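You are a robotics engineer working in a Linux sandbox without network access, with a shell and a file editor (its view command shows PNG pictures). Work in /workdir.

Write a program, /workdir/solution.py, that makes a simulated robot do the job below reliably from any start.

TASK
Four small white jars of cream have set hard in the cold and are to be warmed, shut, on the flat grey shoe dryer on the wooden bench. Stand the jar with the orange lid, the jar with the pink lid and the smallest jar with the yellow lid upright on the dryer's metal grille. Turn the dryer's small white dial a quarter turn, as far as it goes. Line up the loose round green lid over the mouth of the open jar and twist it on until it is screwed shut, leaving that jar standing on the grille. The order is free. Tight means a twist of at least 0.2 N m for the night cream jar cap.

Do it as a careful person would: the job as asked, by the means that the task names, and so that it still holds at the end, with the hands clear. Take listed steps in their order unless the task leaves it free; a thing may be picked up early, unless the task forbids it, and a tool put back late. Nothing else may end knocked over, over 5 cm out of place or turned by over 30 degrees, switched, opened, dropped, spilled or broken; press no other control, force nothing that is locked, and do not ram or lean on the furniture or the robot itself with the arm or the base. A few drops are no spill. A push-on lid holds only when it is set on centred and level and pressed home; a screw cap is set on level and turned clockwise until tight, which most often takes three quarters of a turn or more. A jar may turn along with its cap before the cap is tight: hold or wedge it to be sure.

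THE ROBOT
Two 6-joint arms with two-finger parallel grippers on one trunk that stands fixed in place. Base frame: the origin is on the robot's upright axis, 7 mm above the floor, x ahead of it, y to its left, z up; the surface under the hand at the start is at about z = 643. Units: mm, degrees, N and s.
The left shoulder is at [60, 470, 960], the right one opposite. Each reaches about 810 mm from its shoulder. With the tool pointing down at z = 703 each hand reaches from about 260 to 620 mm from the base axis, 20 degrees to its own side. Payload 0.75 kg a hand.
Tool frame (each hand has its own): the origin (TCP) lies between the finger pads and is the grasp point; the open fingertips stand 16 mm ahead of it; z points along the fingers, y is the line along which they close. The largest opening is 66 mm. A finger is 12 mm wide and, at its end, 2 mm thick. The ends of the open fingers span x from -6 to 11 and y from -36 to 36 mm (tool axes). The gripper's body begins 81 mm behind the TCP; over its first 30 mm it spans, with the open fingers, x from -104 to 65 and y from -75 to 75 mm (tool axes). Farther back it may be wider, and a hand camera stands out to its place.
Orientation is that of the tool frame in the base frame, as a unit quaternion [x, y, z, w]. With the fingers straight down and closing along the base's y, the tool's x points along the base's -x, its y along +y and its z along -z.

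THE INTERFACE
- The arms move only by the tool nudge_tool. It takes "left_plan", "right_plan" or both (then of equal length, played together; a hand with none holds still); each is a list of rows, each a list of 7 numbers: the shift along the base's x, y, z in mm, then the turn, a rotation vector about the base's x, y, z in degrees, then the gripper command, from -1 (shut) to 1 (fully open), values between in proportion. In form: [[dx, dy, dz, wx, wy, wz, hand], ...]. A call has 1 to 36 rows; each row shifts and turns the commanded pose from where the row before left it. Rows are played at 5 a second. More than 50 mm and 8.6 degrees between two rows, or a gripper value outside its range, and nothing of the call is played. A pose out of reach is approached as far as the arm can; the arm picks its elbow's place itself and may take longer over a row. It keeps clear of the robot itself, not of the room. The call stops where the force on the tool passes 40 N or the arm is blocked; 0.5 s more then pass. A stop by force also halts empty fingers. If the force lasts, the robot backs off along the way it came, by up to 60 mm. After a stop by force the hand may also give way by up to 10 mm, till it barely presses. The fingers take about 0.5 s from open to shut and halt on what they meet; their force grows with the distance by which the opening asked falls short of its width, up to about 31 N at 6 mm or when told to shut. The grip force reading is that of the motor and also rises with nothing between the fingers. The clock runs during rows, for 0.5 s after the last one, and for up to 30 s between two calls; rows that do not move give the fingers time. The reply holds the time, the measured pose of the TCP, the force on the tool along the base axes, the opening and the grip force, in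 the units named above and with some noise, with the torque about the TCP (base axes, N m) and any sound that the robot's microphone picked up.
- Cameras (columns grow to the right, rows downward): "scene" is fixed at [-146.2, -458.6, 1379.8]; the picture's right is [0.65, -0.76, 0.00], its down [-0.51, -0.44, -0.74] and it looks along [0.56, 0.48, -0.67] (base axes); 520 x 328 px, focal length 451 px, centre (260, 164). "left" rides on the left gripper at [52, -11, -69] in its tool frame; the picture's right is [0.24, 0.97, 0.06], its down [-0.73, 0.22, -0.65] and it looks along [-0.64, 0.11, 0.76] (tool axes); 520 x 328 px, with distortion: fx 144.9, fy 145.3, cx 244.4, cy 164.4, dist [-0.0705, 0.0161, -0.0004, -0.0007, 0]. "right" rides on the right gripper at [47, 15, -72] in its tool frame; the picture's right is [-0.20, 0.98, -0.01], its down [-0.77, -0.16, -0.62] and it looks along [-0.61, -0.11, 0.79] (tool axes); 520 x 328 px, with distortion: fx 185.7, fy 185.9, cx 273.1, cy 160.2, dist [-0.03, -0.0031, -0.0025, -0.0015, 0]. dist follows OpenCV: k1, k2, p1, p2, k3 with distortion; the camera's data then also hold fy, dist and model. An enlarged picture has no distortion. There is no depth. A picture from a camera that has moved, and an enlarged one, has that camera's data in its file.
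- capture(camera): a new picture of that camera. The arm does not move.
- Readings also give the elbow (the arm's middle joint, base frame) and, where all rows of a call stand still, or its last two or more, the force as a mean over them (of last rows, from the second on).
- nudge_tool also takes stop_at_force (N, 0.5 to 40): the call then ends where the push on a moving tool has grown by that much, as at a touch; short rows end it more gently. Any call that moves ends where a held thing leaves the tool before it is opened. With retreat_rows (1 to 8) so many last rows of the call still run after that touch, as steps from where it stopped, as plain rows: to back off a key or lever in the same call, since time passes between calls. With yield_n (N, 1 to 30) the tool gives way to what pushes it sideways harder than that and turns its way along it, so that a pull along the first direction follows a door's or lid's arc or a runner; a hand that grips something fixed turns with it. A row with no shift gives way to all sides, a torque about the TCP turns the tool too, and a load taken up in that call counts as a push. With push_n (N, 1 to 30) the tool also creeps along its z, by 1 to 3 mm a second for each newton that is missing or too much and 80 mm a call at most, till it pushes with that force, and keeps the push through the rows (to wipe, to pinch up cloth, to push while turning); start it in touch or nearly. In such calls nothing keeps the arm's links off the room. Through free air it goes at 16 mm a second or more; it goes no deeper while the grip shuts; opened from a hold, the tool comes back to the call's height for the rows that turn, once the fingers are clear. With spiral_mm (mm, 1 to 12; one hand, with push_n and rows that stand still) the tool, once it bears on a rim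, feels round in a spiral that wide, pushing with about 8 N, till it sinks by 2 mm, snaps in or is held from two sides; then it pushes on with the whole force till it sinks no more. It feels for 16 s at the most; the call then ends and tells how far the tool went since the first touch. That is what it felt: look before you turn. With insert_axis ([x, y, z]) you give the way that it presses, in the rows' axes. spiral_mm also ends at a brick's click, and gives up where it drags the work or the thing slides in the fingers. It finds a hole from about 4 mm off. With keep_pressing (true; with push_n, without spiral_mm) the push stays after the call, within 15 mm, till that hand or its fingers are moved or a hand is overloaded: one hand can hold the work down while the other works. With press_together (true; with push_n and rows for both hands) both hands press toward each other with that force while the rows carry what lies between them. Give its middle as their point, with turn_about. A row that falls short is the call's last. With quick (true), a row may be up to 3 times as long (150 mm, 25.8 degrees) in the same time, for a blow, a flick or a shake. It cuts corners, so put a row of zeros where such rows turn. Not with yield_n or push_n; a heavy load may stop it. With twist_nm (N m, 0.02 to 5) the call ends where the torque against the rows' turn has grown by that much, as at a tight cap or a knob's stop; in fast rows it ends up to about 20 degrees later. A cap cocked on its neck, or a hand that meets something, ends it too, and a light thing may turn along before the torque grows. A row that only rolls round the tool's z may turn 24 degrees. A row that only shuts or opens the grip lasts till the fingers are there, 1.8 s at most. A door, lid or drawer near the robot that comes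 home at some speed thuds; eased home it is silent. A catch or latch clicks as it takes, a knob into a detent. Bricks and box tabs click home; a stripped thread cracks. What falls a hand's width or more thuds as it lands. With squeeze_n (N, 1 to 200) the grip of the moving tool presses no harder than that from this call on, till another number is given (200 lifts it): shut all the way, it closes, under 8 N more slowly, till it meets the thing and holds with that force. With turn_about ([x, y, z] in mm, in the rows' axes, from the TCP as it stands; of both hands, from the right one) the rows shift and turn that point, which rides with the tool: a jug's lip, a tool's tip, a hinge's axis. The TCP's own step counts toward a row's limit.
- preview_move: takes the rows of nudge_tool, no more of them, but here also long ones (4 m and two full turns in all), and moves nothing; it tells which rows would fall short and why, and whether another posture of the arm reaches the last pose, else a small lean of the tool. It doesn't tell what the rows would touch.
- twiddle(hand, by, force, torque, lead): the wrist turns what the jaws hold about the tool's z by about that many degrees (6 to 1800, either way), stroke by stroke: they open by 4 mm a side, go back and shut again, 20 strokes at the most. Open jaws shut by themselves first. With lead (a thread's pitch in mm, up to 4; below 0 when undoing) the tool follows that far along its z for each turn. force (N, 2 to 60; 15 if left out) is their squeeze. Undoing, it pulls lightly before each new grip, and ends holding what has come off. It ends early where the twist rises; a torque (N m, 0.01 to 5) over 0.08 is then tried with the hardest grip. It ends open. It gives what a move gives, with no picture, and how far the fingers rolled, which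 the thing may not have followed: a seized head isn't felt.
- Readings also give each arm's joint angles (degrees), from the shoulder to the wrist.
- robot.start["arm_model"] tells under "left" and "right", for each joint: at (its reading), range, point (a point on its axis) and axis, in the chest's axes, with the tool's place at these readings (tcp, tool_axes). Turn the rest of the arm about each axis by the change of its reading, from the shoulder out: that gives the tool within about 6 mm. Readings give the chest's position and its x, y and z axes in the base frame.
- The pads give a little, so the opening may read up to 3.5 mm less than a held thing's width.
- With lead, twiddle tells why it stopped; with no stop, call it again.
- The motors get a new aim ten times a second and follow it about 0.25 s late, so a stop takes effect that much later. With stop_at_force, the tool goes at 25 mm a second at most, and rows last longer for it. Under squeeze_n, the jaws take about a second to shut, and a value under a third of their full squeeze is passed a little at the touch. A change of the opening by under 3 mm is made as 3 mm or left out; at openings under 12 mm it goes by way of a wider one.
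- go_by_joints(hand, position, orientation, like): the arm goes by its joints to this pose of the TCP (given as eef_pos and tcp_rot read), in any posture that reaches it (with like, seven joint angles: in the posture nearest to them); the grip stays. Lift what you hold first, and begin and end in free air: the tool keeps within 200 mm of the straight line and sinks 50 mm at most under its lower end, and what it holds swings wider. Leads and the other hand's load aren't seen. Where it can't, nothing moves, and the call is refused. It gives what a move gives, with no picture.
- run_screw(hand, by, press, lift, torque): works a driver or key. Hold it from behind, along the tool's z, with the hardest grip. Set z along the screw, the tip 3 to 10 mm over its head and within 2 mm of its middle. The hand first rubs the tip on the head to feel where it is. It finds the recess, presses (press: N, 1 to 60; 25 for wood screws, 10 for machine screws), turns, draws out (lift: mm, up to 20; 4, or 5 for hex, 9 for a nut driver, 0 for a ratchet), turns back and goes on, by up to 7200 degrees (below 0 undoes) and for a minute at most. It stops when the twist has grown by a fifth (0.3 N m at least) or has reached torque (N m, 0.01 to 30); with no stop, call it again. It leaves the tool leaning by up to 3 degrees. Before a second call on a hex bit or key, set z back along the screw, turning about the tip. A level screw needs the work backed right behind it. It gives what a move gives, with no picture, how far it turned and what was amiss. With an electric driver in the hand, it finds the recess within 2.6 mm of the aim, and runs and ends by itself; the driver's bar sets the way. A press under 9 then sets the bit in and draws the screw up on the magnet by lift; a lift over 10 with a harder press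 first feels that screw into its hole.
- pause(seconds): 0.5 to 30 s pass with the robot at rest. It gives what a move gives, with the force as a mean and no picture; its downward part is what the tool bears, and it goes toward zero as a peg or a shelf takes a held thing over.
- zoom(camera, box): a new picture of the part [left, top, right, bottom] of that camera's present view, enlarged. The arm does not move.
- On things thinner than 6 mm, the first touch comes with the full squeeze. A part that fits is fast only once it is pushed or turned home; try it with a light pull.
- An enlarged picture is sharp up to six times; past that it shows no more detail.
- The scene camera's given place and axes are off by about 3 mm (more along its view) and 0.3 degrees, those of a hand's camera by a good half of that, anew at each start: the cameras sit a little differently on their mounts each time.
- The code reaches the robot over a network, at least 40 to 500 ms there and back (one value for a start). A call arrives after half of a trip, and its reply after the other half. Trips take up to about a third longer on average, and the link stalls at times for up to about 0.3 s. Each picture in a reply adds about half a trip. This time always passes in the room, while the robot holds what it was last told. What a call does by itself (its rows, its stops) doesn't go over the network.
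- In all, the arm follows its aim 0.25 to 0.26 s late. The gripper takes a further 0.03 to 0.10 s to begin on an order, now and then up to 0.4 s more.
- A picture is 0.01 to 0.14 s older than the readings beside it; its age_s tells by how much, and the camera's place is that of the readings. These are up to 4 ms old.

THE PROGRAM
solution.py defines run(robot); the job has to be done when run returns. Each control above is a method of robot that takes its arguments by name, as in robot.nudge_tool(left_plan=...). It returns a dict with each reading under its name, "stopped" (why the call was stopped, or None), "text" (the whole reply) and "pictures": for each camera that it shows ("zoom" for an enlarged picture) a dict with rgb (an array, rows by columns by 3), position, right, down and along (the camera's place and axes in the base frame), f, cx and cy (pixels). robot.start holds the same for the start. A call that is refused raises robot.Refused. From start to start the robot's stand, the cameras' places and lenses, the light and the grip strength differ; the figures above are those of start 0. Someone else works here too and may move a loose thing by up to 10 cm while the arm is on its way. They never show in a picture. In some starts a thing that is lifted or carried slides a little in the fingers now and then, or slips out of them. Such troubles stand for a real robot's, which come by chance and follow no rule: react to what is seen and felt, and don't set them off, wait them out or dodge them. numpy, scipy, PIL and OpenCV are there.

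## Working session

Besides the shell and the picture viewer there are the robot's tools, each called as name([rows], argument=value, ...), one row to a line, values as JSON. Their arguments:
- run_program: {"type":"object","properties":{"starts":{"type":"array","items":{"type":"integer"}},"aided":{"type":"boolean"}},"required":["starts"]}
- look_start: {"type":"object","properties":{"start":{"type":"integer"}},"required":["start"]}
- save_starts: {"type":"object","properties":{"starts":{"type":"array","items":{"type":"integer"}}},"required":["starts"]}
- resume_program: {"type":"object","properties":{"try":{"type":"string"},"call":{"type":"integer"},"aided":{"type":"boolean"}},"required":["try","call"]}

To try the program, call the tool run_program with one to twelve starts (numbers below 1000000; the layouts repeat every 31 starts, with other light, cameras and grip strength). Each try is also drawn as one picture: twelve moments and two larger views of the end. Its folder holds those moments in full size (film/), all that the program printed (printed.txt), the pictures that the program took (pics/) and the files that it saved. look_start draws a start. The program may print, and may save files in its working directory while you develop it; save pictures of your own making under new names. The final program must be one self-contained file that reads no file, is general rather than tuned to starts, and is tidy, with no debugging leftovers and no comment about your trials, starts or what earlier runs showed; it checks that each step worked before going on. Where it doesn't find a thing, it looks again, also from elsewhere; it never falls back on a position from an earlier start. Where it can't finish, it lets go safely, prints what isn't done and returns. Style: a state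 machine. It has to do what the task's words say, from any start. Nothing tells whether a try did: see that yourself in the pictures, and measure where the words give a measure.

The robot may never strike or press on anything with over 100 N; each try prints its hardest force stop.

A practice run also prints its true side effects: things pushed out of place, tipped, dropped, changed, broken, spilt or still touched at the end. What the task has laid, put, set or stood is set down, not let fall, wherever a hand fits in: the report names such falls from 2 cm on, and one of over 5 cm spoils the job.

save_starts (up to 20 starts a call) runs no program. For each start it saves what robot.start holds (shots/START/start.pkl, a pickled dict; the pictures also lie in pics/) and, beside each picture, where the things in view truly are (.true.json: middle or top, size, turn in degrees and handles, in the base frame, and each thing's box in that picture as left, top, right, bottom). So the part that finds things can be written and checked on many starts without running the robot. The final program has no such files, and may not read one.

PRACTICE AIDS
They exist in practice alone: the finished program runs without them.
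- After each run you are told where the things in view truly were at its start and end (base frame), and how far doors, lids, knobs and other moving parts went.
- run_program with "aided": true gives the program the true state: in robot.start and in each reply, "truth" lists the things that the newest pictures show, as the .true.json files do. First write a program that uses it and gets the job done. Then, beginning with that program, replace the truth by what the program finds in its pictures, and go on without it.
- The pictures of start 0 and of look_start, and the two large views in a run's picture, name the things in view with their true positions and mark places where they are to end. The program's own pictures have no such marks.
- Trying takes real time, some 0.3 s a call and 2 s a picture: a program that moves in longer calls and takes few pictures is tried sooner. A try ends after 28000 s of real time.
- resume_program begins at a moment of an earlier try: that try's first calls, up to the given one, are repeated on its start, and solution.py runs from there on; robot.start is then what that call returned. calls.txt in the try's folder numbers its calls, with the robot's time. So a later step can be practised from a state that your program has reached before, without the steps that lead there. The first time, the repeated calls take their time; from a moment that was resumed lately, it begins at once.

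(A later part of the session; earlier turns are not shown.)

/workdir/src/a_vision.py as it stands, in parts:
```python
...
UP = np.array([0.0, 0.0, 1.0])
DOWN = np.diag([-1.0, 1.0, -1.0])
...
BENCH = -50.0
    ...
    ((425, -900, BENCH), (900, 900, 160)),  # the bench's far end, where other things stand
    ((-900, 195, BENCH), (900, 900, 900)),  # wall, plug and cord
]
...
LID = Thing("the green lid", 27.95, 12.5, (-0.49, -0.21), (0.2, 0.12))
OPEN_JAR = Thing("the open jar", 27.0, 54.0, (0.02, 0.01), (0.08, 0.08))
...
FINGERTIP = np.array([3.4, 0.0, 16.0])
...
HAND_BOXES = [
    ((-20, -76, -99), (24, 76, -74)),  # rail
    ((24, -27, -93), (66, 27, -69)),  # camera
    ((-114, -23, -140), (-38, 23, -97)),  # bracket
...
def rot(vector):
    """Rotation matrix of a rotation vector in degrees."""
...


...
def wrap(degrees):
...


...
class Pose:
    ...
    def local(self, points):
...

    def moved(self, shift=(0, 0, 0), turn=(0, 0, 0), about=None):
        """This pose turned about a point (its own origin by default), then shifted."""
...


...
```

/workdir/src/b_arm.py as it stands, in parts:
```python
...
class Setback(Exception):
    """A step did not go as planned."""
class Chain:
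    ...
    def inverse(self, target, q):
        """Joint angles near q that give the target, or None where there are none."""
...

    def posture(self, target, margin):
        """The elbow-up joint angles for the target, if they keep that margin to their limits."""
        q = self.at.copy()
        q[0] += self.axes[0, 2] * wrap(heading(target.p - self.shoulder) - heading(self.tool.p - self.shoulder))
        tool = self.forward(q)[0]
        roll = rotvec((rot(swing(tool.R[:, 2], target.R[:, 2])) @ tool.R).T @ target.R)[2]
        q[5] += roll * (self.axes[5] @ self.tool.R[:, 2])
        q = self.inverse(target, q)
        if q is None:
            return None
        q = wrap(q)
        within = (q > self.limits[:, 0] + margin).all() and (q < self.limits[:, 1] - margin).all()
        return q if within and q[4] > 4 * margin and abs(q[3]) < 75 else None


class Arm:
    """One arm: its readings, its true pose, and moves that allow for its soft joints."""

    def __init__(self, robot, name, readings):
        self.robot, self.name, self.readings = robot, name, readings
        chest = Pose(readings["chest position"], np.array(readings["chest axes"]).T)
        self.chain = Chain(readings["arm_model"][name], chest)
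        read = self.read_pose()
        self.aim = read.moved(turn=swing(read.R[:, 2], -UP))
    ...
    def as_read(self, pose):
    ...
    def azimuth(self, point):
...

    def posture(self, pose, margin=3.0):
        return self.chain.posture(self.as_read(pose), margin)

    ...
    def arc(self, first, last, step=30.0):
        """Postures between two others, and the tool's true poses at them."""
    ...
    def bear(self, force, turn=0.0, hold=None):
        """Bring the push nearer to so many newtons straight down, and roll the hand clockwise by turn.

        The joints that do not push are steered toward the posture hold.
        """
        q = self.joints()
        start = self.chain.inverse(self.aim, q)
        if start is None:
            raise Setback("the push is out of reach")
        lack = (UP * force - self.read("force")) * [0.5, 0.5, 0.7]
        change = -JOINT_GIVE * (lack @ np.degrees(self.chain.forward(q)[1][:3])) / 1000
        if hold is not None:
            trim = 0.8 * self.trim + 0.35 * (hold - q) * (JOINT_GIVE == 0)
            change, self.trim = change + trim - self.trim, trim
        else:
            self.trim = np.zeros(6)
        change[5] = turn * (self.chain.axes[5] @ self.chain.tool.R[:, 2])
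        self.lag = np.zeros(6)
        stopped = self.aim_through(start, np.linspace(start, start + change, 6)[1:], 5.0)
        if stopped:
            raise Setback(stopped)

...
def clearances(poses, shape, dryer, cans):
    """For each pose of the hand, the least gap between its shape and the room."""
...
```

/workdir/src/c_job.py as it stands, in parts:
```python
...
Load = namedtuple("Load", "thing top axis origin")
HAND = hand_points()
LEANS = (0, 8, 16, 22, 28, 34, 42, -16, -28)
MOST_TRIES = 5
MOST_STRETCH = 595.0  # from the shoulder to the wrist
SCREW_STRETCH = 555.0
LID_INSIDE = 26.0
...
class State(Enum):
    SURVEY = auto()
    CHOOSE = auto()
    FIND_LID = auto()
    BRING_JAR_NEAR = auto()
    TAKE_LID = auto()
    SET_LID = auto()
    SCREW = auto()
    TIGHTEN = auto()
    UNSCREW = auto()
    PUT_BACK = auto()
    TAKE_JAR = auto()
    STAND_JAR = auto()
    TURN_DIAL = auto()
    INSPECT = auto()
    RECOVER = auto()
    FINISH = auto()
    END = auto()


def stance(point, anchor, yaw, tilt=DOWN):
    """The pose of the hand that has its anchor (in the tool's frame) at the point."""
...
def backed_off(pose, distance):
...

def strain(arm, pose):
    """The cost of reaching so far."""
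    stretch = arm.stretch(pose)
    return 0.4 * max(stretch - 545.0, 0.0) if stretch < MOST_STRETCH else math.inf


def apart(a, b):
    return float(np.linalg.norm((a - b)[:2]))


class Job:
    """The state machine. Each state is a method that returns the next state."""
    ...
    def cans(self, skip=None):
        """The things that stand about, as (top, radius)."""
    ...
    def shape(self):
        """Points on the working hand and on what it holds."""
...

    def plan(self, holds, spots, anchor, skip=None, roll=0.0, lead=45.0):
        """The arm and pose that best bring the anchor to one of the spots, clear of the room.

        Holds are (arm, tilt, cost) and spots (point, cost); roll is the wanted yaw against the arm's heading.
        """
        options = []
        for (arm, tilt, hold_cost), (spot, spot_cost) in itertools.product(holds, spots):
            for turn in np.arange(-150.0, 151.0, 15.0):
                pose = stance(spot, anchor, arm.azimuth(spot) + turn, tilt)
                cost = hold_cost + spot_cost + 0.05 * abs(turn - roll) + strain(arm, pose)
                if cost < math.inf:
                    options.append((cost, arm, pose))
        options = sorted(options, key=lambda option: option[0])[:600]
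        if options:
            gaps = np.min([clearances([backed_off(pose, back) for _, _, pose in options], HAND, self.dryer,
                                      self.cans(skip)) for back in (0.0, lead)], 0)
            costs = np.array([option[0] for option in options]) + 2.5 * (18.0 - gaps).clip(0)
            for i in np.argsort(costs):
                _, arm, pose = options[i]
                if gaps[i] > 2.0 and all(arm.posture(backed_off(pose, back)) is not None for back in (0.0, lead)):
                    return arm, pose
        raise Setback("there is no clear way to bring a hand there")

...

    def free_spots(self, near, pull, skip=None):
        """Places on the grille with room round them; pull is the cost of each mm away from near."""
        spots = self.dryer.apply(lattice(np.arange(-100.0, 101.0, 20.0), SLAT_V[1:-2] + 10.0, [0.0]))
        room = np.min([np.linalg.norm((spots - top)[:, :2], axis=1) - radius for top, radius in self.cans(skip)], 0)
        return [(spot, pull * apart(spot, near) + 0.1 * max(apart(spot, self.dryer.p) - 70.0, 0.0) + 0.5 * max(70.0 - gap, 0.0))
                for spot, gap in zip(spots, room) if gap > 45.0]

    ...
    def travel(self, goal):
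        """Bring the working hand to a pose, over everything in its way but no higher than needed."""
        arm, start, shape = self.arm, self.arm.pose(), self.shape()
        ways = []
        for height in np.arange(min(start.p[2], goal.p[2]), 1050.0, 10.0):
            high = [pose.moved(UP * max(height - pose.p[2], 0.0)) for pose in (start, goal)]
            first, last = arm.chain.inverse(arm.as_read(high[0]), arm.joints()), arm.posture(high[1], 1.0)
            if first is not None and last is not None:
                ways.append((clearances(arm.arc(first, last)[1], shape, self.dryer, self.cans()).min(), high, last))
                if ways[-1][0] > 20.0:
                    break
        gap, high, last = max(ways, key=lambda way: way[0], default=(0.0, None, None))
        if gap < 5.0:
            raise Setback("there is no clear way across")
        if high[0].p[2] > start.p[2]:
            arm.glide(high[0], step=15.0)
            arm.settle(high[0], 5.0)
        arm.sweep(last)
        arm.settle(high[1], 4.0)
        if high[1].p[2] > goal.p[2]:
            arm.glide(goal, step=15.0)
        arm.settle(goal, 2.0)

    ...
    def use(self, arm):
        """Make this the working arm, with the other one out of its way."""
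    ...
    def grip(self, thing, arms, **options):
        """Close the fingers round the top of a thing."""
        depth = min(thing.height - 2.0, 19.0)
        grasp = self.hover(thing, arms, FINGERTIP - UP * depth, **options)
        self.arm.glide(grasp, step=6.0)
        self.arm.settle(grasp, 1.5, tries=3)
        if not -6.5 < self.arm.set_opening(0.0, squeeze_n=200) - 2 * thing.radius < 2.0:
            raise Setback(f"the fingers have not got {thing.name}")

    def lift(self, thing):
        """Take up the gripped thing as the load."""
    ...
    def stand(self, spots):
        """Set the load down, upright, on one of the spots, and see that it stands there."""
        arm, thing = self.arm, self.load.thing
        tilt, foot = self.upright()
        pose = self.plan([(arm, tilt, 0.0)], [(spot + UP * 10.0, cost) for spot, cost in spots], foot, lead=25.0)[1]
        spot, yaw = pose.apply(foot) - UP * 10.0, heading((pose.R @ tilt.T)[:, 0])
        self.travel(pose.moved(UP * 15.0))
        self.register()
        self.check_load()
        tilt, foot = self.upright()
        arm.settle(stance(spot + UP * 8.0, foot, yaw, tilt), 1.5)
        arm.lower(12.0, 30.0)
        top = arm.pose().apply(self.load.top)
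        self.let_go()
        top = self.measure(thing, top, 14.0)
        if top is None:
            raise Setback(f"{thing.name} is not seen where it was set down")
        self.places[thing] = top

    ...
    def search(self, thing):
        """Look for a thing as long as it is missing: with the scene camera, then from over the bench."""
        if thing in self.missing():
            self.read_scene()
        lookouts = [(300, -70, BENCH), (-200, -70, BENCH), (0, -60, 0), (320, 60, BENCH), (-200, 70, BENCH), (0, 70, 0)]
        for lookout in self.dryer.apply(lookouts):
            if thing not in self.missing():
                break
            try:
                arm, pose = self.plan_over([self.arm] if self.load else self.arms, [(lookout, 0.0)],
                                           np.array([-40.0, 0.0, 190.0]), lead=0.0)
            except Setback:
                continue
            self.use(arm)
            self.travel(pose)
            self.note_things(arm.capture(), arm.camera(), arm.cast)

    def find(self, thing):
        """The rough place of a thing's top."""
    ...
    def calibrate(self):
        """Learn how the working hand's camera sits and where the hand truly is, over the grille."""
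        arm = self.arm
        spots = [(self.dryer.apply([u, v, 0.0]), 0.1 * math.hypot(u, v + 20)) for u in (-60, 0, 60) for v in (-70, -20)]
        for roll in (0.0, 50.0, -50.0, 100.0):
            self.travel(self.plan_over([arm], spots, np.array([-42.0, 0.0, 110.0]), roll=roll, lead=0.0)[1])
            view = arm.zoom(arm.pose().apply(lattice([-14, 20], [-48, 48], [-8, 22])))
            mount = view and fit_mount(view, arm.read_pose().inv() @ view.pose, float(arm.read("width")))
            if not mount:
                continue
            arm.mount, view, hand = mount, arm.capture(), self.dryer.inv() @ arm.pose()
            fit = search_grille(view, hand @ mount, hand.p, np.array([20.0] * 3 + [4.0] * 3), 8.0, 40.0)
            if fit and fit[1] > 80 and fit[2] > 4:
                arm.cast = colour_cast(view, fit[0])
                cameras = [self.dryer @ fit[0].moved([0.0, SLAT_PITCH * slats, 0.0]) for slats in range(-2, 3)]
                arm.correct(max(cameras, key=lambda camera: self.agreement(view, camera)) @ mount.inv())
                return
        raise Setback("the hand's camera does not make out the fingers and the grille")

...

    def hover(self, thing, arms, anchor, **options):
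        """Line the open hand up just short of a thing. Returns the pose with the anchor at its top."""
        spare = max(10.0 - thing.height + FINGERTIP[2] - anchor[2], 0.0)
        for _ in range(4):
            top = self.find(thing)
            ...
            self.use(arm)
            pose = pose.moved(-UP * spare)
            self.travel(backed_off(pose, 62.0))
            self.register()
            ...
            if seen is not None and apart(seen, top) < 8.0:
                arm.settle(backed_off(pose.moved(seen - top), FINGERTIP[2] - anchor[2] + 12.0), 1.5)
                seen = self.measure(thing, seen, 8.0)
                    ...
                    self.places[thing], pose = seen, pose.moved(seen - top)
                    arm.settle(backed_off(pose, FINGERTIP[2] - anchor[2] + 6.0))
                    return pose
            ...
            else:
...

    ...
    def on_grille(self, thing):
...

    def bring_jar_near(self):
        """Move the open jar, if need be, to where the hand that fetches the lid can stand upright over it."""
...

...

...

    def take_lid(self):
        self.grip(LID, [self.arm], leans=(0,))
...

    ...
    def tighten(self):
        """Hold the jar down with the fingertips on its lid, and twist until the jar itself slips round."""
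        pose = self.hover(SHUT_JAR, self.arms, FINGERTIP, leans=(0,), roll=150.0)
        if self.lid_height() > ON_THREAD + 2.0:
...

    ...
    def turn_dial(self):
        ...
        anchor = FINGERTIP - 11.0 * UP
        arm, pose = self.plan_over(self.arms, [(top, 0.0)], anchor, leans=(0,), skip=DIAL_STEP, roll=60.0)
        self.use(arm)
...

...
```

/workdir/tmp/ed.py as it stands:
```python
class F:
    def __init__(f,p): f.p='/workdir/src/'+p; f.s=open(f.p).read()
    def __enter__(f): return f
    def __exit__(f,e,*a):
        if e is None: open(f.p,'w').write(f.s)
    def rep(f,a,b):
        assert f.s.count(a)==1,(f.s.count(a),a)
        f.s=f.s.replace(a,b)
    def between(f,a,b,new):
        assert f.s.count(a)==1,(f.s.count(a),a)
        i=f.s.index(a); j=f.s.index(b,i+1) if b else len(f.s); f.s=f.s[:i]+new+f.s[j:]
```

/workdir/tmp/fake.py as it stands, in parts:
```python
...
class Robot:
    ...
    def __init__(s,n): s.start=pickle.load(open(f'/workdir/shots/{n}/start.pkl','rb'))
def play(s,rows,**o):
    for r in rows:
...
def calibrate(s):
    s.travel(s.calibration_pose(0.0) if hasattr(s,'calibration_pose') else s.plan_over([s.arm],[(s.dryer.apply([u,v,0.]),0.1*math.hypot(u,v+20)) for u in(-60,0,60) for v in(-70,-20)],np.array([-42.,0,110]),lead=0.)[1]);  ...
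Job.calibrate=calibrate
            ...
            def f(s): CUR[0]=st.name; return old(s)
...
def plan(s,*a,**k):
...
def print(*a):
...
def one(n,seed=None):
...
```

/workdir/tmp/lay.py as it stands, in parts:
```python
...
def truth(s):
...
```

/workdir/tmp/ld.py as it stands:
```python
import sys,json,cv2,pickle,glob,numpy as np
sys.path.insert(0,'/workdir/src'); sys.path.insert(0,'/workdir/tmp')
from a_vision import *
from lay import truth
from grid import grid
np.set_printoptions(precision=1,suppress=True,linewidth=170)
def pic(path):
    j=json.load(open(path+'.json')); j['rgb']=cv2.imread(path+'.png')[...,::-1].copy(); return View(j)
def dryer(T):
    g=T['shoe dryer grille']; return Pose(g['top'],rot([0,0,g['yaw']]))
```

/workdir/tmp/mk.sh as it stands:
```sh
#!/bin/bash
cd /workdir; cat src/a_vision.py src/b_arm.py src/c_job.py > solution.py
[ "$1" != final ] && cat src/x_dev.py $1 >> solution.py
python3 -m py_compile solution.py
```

```bash
cd /workdir && cat > tmp/p.py <<'E'
from ed import F
with F('a_vision.py') as f:
    f.rep("(24, 76, -74))","(24, 76, -79))"); f.rep("((24, -27, -93), (66, 27, -69))","((24, -24, -93), (62, 24, -71))")
with F('b_arm.py') as f:
    f.rep('''    def posture(self, target, margin):
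        """The elbow-up joint angles for the target, if they keep that margin to their limits."""''','''    def margin(self, q):
        """How far the joints are from their limits, and the wrist from flipping."""
        return min(*(q - self.limits[:, 0]), *(self.limits[:, 1] - q), q[4] / 4 - 1.0, (80.0 - abs(q[3])) / 4)

    def posture(self, target):
        """The elbow-up joint angles for the target, if they are within their limits."""''')
    f.between('''        if q is None:
            return None
        q = wrap(q)''','class Arm','''        return wrap(q) if q is not None and self.margin(wrap(q)) > 0 else None


''')
    f.between('    def posture(self, pose, margin','    def play','''    def posture(self, pose):
        return self.chain.posture(self.as_read(pose))

    def cramp(self, pose):
        """The cost of bringing the joints so near to their limits."""
        q = self.posture(pose)
        return math.inf if q is None else max(6.0 - self.chain.margin(q), 0.0) ** 2

    def strain(self, pose):
        """The cost of reaching so far."""
        stretch = self.stretch(pose)
        return 0.4 * max(stretch - 545.0, 0.0) if stretch < 595.0 else math.inf

''')
with F('c_job.py') as f:
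    f.between('def strain','def apart','')
    f.rep('MOST_STRETCH = 595.0  # from the shoulder to the wrist\nSCREW_STRETCH = 555.0','SCREW_STRETCH = 555.0  # from the shoulder to the wrist')
    f.rep('(0, 8, 16, 22, 28, 34, 42, -16, -28)','(0, 8, 16, 20, 24, 28, 32, 36, 42, -10, -20, -30)')
    f.rep('arm.posture(high[1], 1.0)','arm.posture(high[1])')
    f.between('    def plan(self','    def free_spots','''    def plan(self, holds, spots, skip=None, roll=0.0, lead=45.0):
        """The arm and pose that best bring a hold's anchor to a spot, clear of the room.

        Spots are (point, cost). Roll is the wanted yaw against the arm's heading, lead the way of approach.
        """
        options = []
        for hold, (spot, cost), turn in itertools.product(holds, spots, np.arange(-150.0, 151.0, 10.0)):
            pose = stance(spot, hold.anchor, hold.arm.azimuth(spot) + turn, hold.tilt)
            options.append((hold.cost + cost + 0.05 * abs(turn - roll) + hold.arm.strain(pose), hold.arm, pose))
        least, best = math.inf, None
        for cost, arm, pose in sorted(options, key=lambda option: option[0]):
            if cost >= least:
                break
            ends = [pose, backed_off(pose, lead)]
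            gap = clearances(ends, HAND, self.dryer, self.cans(skip)).min()
            cost += 2.5 * max(18.0 - gap, 0.0) if gap > 0.0 else math.inf
            if cost < least:
                cost += max(arm.cramp(end) for end in ends)
            if cost < least:
                least, best = cost, (arm, pose)
        if best is None:
            raise Setback("there is no clear way to bring a hand there")
        return best

    def plan_over(self, arms, spots, anchors, leans=LEANS, goals=(), **options):
        """Like plan, for an empty hand that leans as little as lets it reach one of the goals afterwards.

        The earlier anchors are preferred.
        """
        holds = []
        for arm, lean, (rank, anchor) in itertools.product(arms, leans, enumerate(anchors)):
            tilt = rot([0, -lean, 0]) @ DOWN
            onward = min((0.5 * cost + arm.strain(stance(goal + UP * 100.0, anchor, arm.azimuth(goal), tilt))
                          for goal, cost in goals), default=0.0)
            holds.append(Hold(arm, tilt, anchor, 0.5 * abs(lean) + 4.0 * (arm is not self.arm) + 25.0 * rank + onward))
        return self.plan(holds, spots, **options)

''')
    f.rep('HAND = hand','Hold = namedtuple("Hold", "arm tilt anchor cost")\nHAND = hand')
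    f.rep('''        depth = min(thing.height - 2.0, 19.0)
        grasp = self.hover(thing, arms, FINGERTIP - UP * depth, **options)''','''        grasp = self.hover(thing, arms, (10.5,) if thing is LID else (19.0, 10.0), **options)''')
    f.rep("self.plan([(arm, tilt, 0.0)], [(spot + UP * 10.0, cost) for spot, cost in spots], foot, lead=25.0)","self.plan([Hold(arm, tilt, foot, 0.0)], [(spot + UP * 10.0, cost) for spot, cost in spots], lead=25.0)")
    f.rep("np.array([-40.0, 0.0, 190.0]), lead","[(-40.0, 0.0, 190.0)], lead")
    f.rep("np.array([-42.0, 0.0, 110.0]), roll","[(-42.0, 0.0, 110.0)], roll")
    f.between('    def hover','            self.travel(backed_off(pose, 62','''    def hover(self, thing, arms, depths, **options):
        """Line the open hand up just short of a thing. Returns the pose with the fingertips at one of the depths."""
        spare = UP * max(18.0 - thing.height + depths[0], 0.0) * (thing is LID)
        for _ in range(4):
            top = self.find(thing)
            anchors = [FINGERTIP - UP * depth for depth in depths]
            arm, pose = self.plan_over(arms, [(top + spare, 0.0)], anchors, skip=thing, **options)
            self.use(arm)
            pose = pose.moved(-spare)
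            depth = FINGERTIP[2] - pose.local(top)[2]
''')
    f.rep("spare = UP * max(18.0 - thing.height + depths[0], 0.0) * (thing is LID)","spare = UP * max(10.0 - thing.height + depths[0], 0.0)")
    f.rep("FINGERTIP[2] - anchor[2] + 12.0","depth + 12.0"); f.rep("FINGERTIP[2] - anchor[2] + 6.0","depth + 6.0")
    f.rep("self.arms, FINGERTIP, leans=(0,), roll=150.0","self.arms, (0.0,), leans=(0,), roll=150.0")
    f.rep("[(top, 0.0)], anchor, leans=(0,)","[(top, 0.0)], [anchor], leans=(0,)")
E
python3 tmp/p.py; sed -i 's/np.array(\[-42.,0,110\])/[(-42.,0,110)]/' tmp/fake.py; export OMP_NUM_THREADS=1; time python3 tmp/fake.py - | tail -20;  python3 tmp/fake.py - 5 36 10 13 7 18 | tail; python3 tmp/fake.py 4 | tail -40
```

```text
18  ['stand yellow:STAND_JAR: NCW across']
1 of 31
5  l0 l0 l0 l16 l16 l28 l28 l0 l0 l0 []
36  l0 l0 l0 l16 l16 l32 l32 l0 l0 l0 []
10  r8 r20 r20 r0 r0 r20 r20 r0 r0 r16 r16 r36 r36 r0 []
13  l0 l0 l0 l0 l0 l20 l20 l0 l0 l0 []
7  r8 r8 r8 r0 r0 r16 r16 r0 r0 r16 r16 r28 r28 r0 []
18  r0 r0 r0 r10 r10 r10 r10 r10 r10 r10 r10 r10 r10 r10 r10 r10 r10 r10 r10 r10 r8 r8 r0 ['stand yellow:STAND_JAR: NCW across']
1 of 6
10 pink(-201, -26) ['stand pink l:TAKE_JAR: NCW to bring a hand there']
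18 green(69, -19) ['stand yellow:STAND_JAR: NCW across']
18 open(-19, -100) ['stand yellow:STAND_JAR: NCW across']
5 yellow(306, 43) ['stand yellow:TAKE_JAR: NCW to bring a hand there']
8 pink(-189, -31) ['stand pink l:TAKE_JAR: NCW to bring a hand there']
11 green(57, -24) ['screw the gr:TAKE_LID: NCW to bring a hand there']
18 pink(-202, -38) ['stand yellow:STAND_JAR: NCW across']
7 pink(-202, -13) ['stand pink l:TAKE_JAR: NCW to bring a hand there']
18 orange(395, -123) ['stand yellow:STAND_JAR: NCW across']
9 of 124
real	0m26.345s
user	0m51.764s
sys	0m0.118s
```

```bash
cd /workdir && cat > tmp/t6.py <<'E'
import fake; from fake import *
from builtins import print
_t=Job.travel
def travel(s,goal):
    try: _t(s,goal)
    except Setback:
        a=s.arm; print(a.pose().p,a.q,goal.p,a.posture(goal),s.dryer.local(goal.p))
        for h in range(760,900,30):
            hi=[p.moved(UP*max(h-p.p[2],0)) for p in(a.pose(),goal)]; f=a.chain.inverse(hi[0],a.q); l=a.posture(hi[1]); print(h,f,l,l is not None and clearances(a.arc(f,l)[1],s.shape(),s.dryer,s.cans()).min())
        raise SystemExit
Job.travel=travel; one(18)
E
python3 tmp/t6.py
```

```text
[ 375. -477.  695.] [ -1.  37. 119.   0.  34.  -0.] [ 472. -171.  750.] [36. 54. 64.  0. 72. -0.] [-2. 56. 54.]
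760 [ -1.  25. 121.   0.  44.  -0.] [36. 53. 64.  0. 73. -0.] -9.323348999023438
790 [ -1.  21. 121.   0.  49.  -0.] [36. 50. 63.  0. 76. -0.] -9.335891723632812
820 [ -1.  16. 120.   0.  54.  -0.] [36. 47. 62.  0. 80. -0.] -9.326507568359375
850 [ -1.  12. 118.   0.  60.  -0.] [36. 45. 61.  0. 84. -0.] -9.322998046875
880 [ -1.   9. 116.   0.  65.  -0.] [36. 43. 58.  0. 88. -0.] -9.379608154296875
```

```bash
cd /workdir && cat > tmp/t6.py <<'E'
from ld import *
R={}
for s in range(40):
    T=truth(s); D=dryer(T)
    for n,t in T.items():
        if 'centre' in t: R.setdefault(n,[]).append(np.r_[D.local(t['centre']),t.get('size',[0,0,0]),t.get('tilt',0)])
for n,r in R.items(): r=np.array(r); print(n,len(r),r[:,:3].min(0).round(),r[:,:3].max(0).round(),r[0,3:6],r[:,6].max())
E
python3 tmp/t6.py | sed 's/\. */ /g; s/  */ /g'
```

```text
chest rub jar 40 [ 286 -140 -25 ] [ 316 -113 -24 ] [48 46 51 ] 0 0
lip balm jar 39 [287 -28 -36 ] [315 -1 -35 ] [36 34 29 ] 0 0
face cream jar 40 [-199 -127 -26 ] [-189 -101 -25 ] [56 53 49 ] 0 0
shoe dryer dial 40 [ 184 -112 49 ] [ 186 -108 50 ] [0 0 0 ] 0 0
night cream jar 40 [-81 -96 27 ] [-79 -94 28 ] [54 51 54 ] 0 0
face cream jar cap 38 [-199 -127 -4 ] [-189 -101 -3 ] [58 58 13 ] 0 0
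chest rub jar cap 38 [ 286 -140 -2 ] [ 316 -113 -1 ] [50 50 13 ] 0 0
lip balm jar cap 35 [287 -28 -24 ] [315 -1 -23 ] [38 38 13 ] 0 0
shoe polisher switch 26 [469 -96 40 ] [471 -88 40 ] [0 0 0 ] 0 0
shoe dryer plug 24 [278 220 150 ] [282 226 150 ] [36 40 43 ] 90 0
shoe polisher 26 [569 -20 50 ] [571 -10 50 ] [280 180 200 ] 0 0
night cream jar cap 40 [ 89 -96 6 ] [ 91 -94 7 ] [56 56 13 ] 0 0
shoe dryer cord 23 [262 196 6 ] [266 201 7 ] [0 0 0 ] 0 0
shoe dryer 38 [34 -1 -5 ] [36 1 -5 ] [370 320 90 ] 0 0
rubber duck 16 [-195 113 -13 ] [-184 188 -12 ] [86 68 75 ] 0 0
polisher brush 4 [644 -21 85 ] [645 -12 85 ] [0 0 0 ] 0 0
```

```bash
cd /workdir && cat > tmp/p.py <<'E'
from ed import F
with F('a_vision.py') as f:
    f.rep("    ((-900, 195, BENCH), (900, 900, 900)),  # wall, plug and cord","    ((215, 185, BENCH), (330, 900, 200)),  # plug and cord\n    ((-900, 240, BENCH), (900, 900, 900)),  # wall")
with F('b_arm.py') as f:
    f.rep("[0.5, 0.5, 0.7]","[0.12, 0.12, 0.7]")
with F('c_job.py') as f:
    f.s=f.s.replace('BRING_JAR_NEAR','BRING_NEAR')
    f.between('    def bring_jar_near','    def take_lid','''    def bring_near(self):
        """Move the open jar and its lid, if need be, to where one hand can stand upright over both."""
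        lid = self.find(LID)
        arm = min(self.arms, key=lambda arm: apart(arm.chain.shoulder, lid))
        self.use(arm)

        def too_far(point):
            return arm.stretch(stance(np.r_[point[:2], self.dryer.p[2] + 70.0], np.zeros(3), 0.0)) - SCREW_STRETCH

        for thing in (OPEN_JAR, LID):
            top = self.find(thing)
            if too_far(top) > 0.0 or not self.on_grille(thing):
                spots = [(spot, cost + 2.0 * max(too_far(spot) + 20.0, 0.0)) for spot, cost in self.free_spots(top, 0.3, thing)]
                self.grip(thing, self.arms, goals=spots)
                if thing is OPEN_JAR and self.home is None:
                    self.home = self.places[thing]
                self.lift(thing)
                self.stand(spots)
        self.use(arm)
        return State.TAKE_LID

''')
E
python3 tmp/p.py; export OMP_NUM_THREADS=1; python3 tmp/fake.py 5 | tail; bash tmp/mk.sh
```

```text
10 pink(-201, -26) ['stand pink l:TAKE_JAR: NCW to bring a hand there']
5 yellow(306, 43) ['stand yellow:TAKE_JAR: NCW to bring a hand there']
8 pink(-189, -31) ['stand pink l:TAKE_JAR: NCW to bring a hand there']
7 pink(-202, -13) ['stand pink l:TAKE_JAR: NCW to bring a hand there']
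11 pink(-196, -28) ['stand pink l:TAKE_JAR: NCW to bring a hand there']
13 yellow(373, 12) ['stand yellow:TAKE_JAR: NCW to bring a hand there']
6 of 155
```

run_program(starts=[13,18,20,36,10], aided=true)

```text
start 13: the program ran to its end; ended at 382 s after 274 calls; force stops 0; side effects: none; picture: runs/021_start13/film.png
truly, at the start (base frame, mm): chest rub jar middle [606.0, 418.0, 681.0], turned -137.0 degrees; shoe dryer grille top [458.0, 699.0, 706.0], turned -40.0 degrees; lip balm jar middle [681.0, 490.0, 670.0], turned -120.0 degrees; face cream jar middle [236.0, 742.0, 680.0], turned -129.0 degrees; shoe dryer dial middle [527.0, 495.0, 755.0], turned to 0.0 degrees (shut 0.0, open 90.0); night cream jar middle [335.0, 679.0, 733.0], turned -130.0 degrees; night cream jar cap middle [465.0, 568.0, 712.0], turned -130.0 degrees; chest rub jar cap middle [606.0, 418.0, 704.0], turned -137.0 degrees; shoe dryer middle [485.0, 676.0, 701.0], turned -40.0 degrees; face cream jar cap middle [236.0, 742.0, 702.0], turned -129.0 degrees; lip balm jar cap middle [681.0, 490.0, 682.0], turned -120.0 degrees
truly, at the end (base frame, mm): chest rub jar middle [488.0, 642.0, 731.0], turned -110.0 degrees; shoe dryer grille top [458.0, 699.0, 706.0], turned -40.0 degrees; lip balm jar middle [538.0, 727.0, 720.0], turned -94.0 degrees; face cream jar middle [410.0, 735.0, 730.0], turned -68.0 degrees; shoe dryer dial middle [527.0, 495.0, 755.0], turned to 90.0 degrees (shut 0.0, open 90.0); night cream jar middle [310.0, 690.0, 733.0], turned -15.0 degrees; night cream jar cap middle [310.0, 690.0, 758.0], turned 0.0 degrees; chest rub jar cap middle [488.0, 642.0, 754.0], turned -110.0 degrees
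truly, parts that move: shoe dryer dial turns from 0 (shut) to 90 (open) degrees: 0 at the start, 0 to 90 on the way, 90 at the end; shoe polisher switch slides from 0 (shut) to 12 (open) mm: -0 at the start, -0 to -0 on the way, -0 at the end; polisher brush turns from 0 (shut) to 360 (open) degrees: 0 at the start, 0 to 0 on the way, 0 at the end
the lid took a twist of 0.16 N m
TIGHTEN: the lid is not surely tight
the lid took a twist of 0.33 N m
the dial stands at 90 degrees

start 18: the program ran to its end; ended at 287 s after 199 calls; force stops 0; side effects: none; picture: runs/021_start18/film.png
truly, at the start (base frame, mm): chest rub jar middle [276.0, -464.0, 672.0], turned 176.0 degrees; shoe dryer grille top [416.0, -168.0, 696.0], turned -95.0 degrees; lip balm jar middle [372.0, -477.0, 661.0], turned -178.0 degrees; face cream jar middle [315.0, 39.0, 671.0], turned 175.0 degrees; shoe dryer dial middle [292.0, -343.0, 746.0], turned to 0.0 degrees (shut 0.0, open 90.0); night cream jar middle [328.0, -80.0, 723.0], turned 175.0 degrees; face cream jar cap middle [315.0, 39.0, 693.0], turned 175.0 degrees; night cream jar cap middle [314.0, -250.0, 703.0], turned 175.0 degrees; chest rub jar cap middle [276.0, -464.0, 695.0], turned 176.0 degrees; lip balm jar cap middle [372.0, -477.0, 673.0], turned -178.0 degrees; shoe dryer middle [413.0, -203.0, 691.0], turned -95.0 degrees; shoe dryer plug middle [616.0, -465.0, 846.0], turned -95.0 degrees; rubber duck middle [545.0, 7.0, 684.0], turned -179.0 degrees; shoe polisher switch middle [287.0, -629.0, 736.0], slid to -0.0 (shut 0.0, open 12.0); shoe dryer cord middle [593.0, -447.0, 702.0]; shoe polisher middle [355.0, -735.0, 746.0], turned -95.0 degrees
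truly, at the end (base frame, mm): chest rub jar middle [386.0, -226.0, 722.0], turned -145.0 degrees; shoe dryer grille top [416.0, -168.0, 696.0], turned -95.0 degrees; lip balm jar middle [372.0, -477.0, 661.0], turned -178.0 degrees; face cream jar middle [418.0, -103.0, 721.0], turned 155.0 degrees; shoe dryer dial middle [292.0, -343.0, 746.0], turned to 90.0 degrees (shut 0.0, open 90.0); night cream jar middle [323.0, -77.0, 723.0], turned 13.0 degrees; water heater thermostat middle [268.0, 667.0, 1091.0], turned to 180.0 degrees (shut 0.0, open 270.0); chest rub jar cap middle [386.0, -226.0, 745.0], turned -145.0 degrees; night cream jar cap middle [323.0, -77.0, 748.0], turned -141.0 degrees; face cream jar cap middle [418.0, -103.0, 743.0], turned 155.0 degrees; shoe dryer middle [414.0, -203.0, 691.0], turned -95.0 degrees; lip balm jar cap middle [372.0, -477.0, 673.0], turned -178.0 degrees
truly, parts that move: shoe dryer dial turns from 0 (shut) to 90 (open) degrees: 0 at the start, 0 to 90 on the way, 90 at the end; shoe polisher switch slides from 0 (shut) to 12 (open) mm: -0 at the start, -0 to -0 on the way, -0 at the end; water heater thermostat turns from 0 (shut) to 270 (open) degrees: 180 at the start, 180 to 180 on the way, 180 at the end
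the lid took a twist of 0.31 N m
TAKE_JAR: there is no clear way to bring a hand there
TAKE_JAR: there is no clear way to bring a hand there
TAKE_JAR: there is no clear way to bring a hand there
TAKE_JAR: there is no clear way to bring a hand there
TAKE_JAR: there is no clear way to bring a hand there
RECOVER: a pose is out of reach
the dial stands at 90 degrees
Not done: stand the jar with the yellow lid on the grille

start 20: the program ran to its end; ended at 606 s after 488 calls; force stops 2, the hardest at 40 N; side effects: none; picture: runs/021_start20/film.png
truly, at the start (base frame, mm): chest rub jar middle [445.0, -526.0, 677.0], turned 176.0 degrees; shoe dryer grille top [560.0, -238.0, 701.0], turned -89.0 degrees; face cream jar middle [448.0, -41.0, 676.0], turned -179.0 degrees; shoe dryer dial middle [453.0, -425.0, 751.0], turned to 0.0 degrees (shut 0.0, open 90.0); night cream jar middle [464.0, -160.0, 728.0], turned -179.0 degrees; face cream jar cap middle [448.0, -41.0, 698.0], turned -179.0 degrees; shoe polisher switch middle [477.0, -709.0, 741.0], slid to -0.0 (shut 0.0, open 12.0); night cream jar cap middle [467.0, -330.0, 707.0], turned -179.0 degrees; polisher brush middle [557.0, -882.0, 786.0], turned to -0.0 degrees (shut 0.0, open 360.0); shoe polisher middle [555.0, -808.0, 751.0], turned -89.0 degrees; chest rub jar cap middle [445.0, -526.0, 700.0], turned 176.0 degrees; shoe dryer middle [561.0, -273.0, 696.0], turned -89.0 degrees
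truly, at the end (base frame, mm): chest rub jar middle [445.0, -526.0, 677.0], turned 176.0 degrees; shoe dryer grille top [560.0, -238.0, 701.0], turned -89.0 degrees; lip balm jar middle [554.0, -544.0, 666.0], turned -175.0 degrees; face cream jar middle [494.0, -238.0, 726.0], turned -49.0 degrees; shoe dryer dial middle [453.0, -425.0, 751.0], turned to 90.0 degrees (shut 0.0, open 90.0); night cream jar middle [444.0, -143.0, 728.0], turned -172.0 degrees; chest rub jar cap middle [445.0, -526.0, 700.0], turned 176.0 degrees; face cream jar cap middle [494.0, -238.0, 748.0], turned -49.0 degrees; lip balm jar cap middle [554.0, -544.0, 678.0], turned -175.0 degrees; night cream jar cap middle [444.0, -143.0, 753.0], turned 54.0 degrees; shoe dryer middle [561.0, -273.0, 696.0], turned -89.0 degrees
truly, parts that move: shoe dryer dial turns from 0 (shut) to 90 (open) degrees: 0 at the start, 0 to 90 on the way, 90 at the end; shoe polisher switch slides from 0 (shut) to 12 (open) mm: -0 at the start, -0 to -0 on the way, -0 at the end; polisher brush turns from 0 (shut) to 360 (open) degrees: -0 at the start, -0 to -0 on the way, -0 at the end; water heater thermostat turns from 0 (shut) to 270 (open) degrees: 180 at the start, 180 to 180 on the way, 180 at the end
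the lid took a twist of 0.17 N m
TIGHTEN: the lid is not surely tight
the lid took a twist of 0.10 N m
TIGHTEN: the lid is not surely tight
TIGHTEN: stopped in row 3 (right hand): the force on the tool passed its limit at 40 N (the readings are from after the stop); the commanded pose is now the measured one
TIGHTEN: stopped in row 2 (right hand): the force on the tool passed its limit at 40 N (the readings are from after the stop); the commanded pose is now the measured one
the lid took a twist of 0.19 N m
TIGHTEN: the lid is not surely tight
TAKE_JAR: the jar with the orange lid is not to be seen
TAKE_JAR: the jar with the orange lid is not to be seen
TAKE_JAR: the jar with the orange lid is not to be seen
TAKE_JAR: the jar with the orange lid is not to be seen
TAKE_JAR: the jar with the orange lid is not to be seen
TAKE_JAR: there is no clear way to bring a hand there
TAKE_JAR: there is no clear way to bring a hand there
TAKE_JAR: there is no clear way to bring a hand there
TAKE_JAR: there is no clear way to bring a hand there
TAKE_JAR: there is no clear way to bring a hand there
RECOVER: a pose is out of reach
the dial stands at 90 degrees
Not done: screw the green lid on tight
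Not done: stand the jar with the orange lid on the grille
Not done: stand the jar with the yellow lid on the grille

start 36: the program ran to its end; ended at 272 s after 209 calls; force stops 0; side effects: none; picture: runs/021_start36/film.png
truly, at the start (base frame, mm): chest rub jar middle [632.0, 297.0, 684.0], turned -129.0 degrees; shoe dryer grille top [511.0, 604.0, 708.0], turned -47.0 degrees; lip balm jar middle [701.0, 376.0, 673.0], turned -134.0 degrees; face cream jar middle [304.0, 670.0, 683.0], turned -146.0 degrees; shoe dryer dial middle [558.0, 394.0, 757.0], turned to 0.0 degrees (shut 0.0, open 90.0); night cream jar middle [387.0, 597.0, 735.0], turned -137.0 degrees; night cream jar cap middle [504.0, 474.0, 714.0], turned -137.0 degrees; face cream jar cap middle [304.0, 670.0, 705.0], turned -146.0 degrees; shoe dryer middle [535.0, 579.0, 703.0], turned -47.0 degrees; chest rub jar cap middle [632.0, 297.0, 707.0], turned -129.0 degrees
truly, at the end (base frame, mm): chest rub jar middle [536.0, 543.0, 734.0], turned -114.0 degrees; shoe dryer grille top [511.0, 604.0, 708.0], turned -47.0 degrees; lip balm jar middle [701.0, 376.0, 673.0], turned -134.0 degrees; face cream jar middle [481.0, 659.0, 733.0], turned -80.0 degrees; shoe dryer dial middle [558.0, 394.0, 757.0], turned to 90.0 degrees (shut 0.0, open 90.0); night cream jar middle [382.0, 603.0, 735.0], turned 65.0 degrees; night cream jar cap middle [382.0, 603.0, 760.0], turned -85.0 degrees; face cream jar cap middle [481.0, 659.0, 755.0], turned -80.0 degrees; chest rub jar cap middle [536.0, 543.0, 757.0], turned -114.0 degrees; shoe dryer middle [535.0, 579.0, 703.0], turned -47.0 degrees
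truly, parts that move: shoe dryer dial turns from 0 (shut) to 90 (open) degrees: 0 at the start, 0 to 90 on the way, 90 at the end; shoe polisher switch slides from 0 (shut) to 12 (open) mm: -0 at the start, -0 to -0 on the way, -0 at the end; polisher brush turns from 0 (shut) to 360 (open) degrees: 0 at the start, 0 to 0 on the way, 0 at the end
the lid took a twist of 0.37 N m
TAKE_JAR: there is no clear way to bring a hand there
TAKE_JAR: there is no clear way to bring a hand there
TAKE_JAR: there is no clear way to bring a hand there
TAKE_JAR: there is no clear way to bring a hand there
TAKE_JAR: there is no clear way to bring a hand there
the dial stands at 90 degrees
Not done: stand the jar with the yellow lid on the grille

start 10: the program ran to its end; ended at 566 s after 482 calls; force stops 1, the hardest at 40 N; side effects: none; picture: runs/021_start10/film.png
truly, at the start (base frame, mm): chest rub jar middle [516.0, -493.0, 680.0], turned 175.0 degrees; shoe dryer grille top [640.0, -179.0, 705.0], turned -88.0 degrees; lip balm jar middle [637.0, -491.0, 669.0], turned -169.0 degrees; face cream jar middle [516.0, 14.0, 679.0], turned -177.0 degrees; shoe dryer dial middle [535.0, -367.0, 754.0], turned to 0.0 degrees (shut 0.0, open 90.0); night cream jar middle [543.0, -102.0, 732.0], turned -178.0 degrees; chest rub jar cap middle [516.0, -493.0, 703.0], turned 175.0 degrees; night cream jar cap middle [548.0, -272.0, 711.0], turned -178.0 degrees; face cream jar cap middle [516.0, 14.0, 701.0], turned -177.0 degrees; lip balm jar cap middle [637.0, -491.0, 681.0], turned -169.0 degrees; shoe polisher middle [640.0, -750.0, 755.0], turned -88.0 degrees; shoe dryer middle [641.0, -214.0, 700.0], turned -88.0 degrees
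truly, at the end (base frame, mm): chest rub jar middle [564.0, -244.0, 730.0], turned -160.0 degrees; lip balm jar middle [660.0, -260.0, 719.0], turned -148.0 degrees; face cream jar middle [636.0, -160.0, 729.0], turned 175.0 degrees; shoe dryer dial middle [541.0, -371.0, 754.0], turned to 90.0 degrees (shut 0.0, open 90.0); night cream jar middle [556.0, -103.0, 732.0], turned 57.0 degrees; shoe polisher switch middle [561.0, -652.0, 745.0], slid to -0.0 (shut 0.0, open 12.0); chest rub jar cap middle [564.0, -244.0, 753.0], turned -160.0 degrees
truly, parts that move: shoe dryer dial turns from 0 (shut) to 90 (open) degrees: 0 at the start, 0 to 90 on the way, 90 at the end; shoe polisher switch slides from 0 (shut) to 12 (open) mm: -0 at the start, -0 to -0 on the way, -0 at the end; polisher brush turns from 0 (shut) to 360 (open) degrees: 0 at the start, 0 to 0 on the way, 0 at the end
SET_LID: the lid has not gone over the neck
SET_LID: the lid has not gone over the neck
TIGHTEN: stopped in row 5 (right hand): the force on the tool passed its limit at 40 N (the readings are from after the stop); the commanded pose is now the measured one
the lid took a twist of 0.33 N m
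the dial stands at 90 degrees
```

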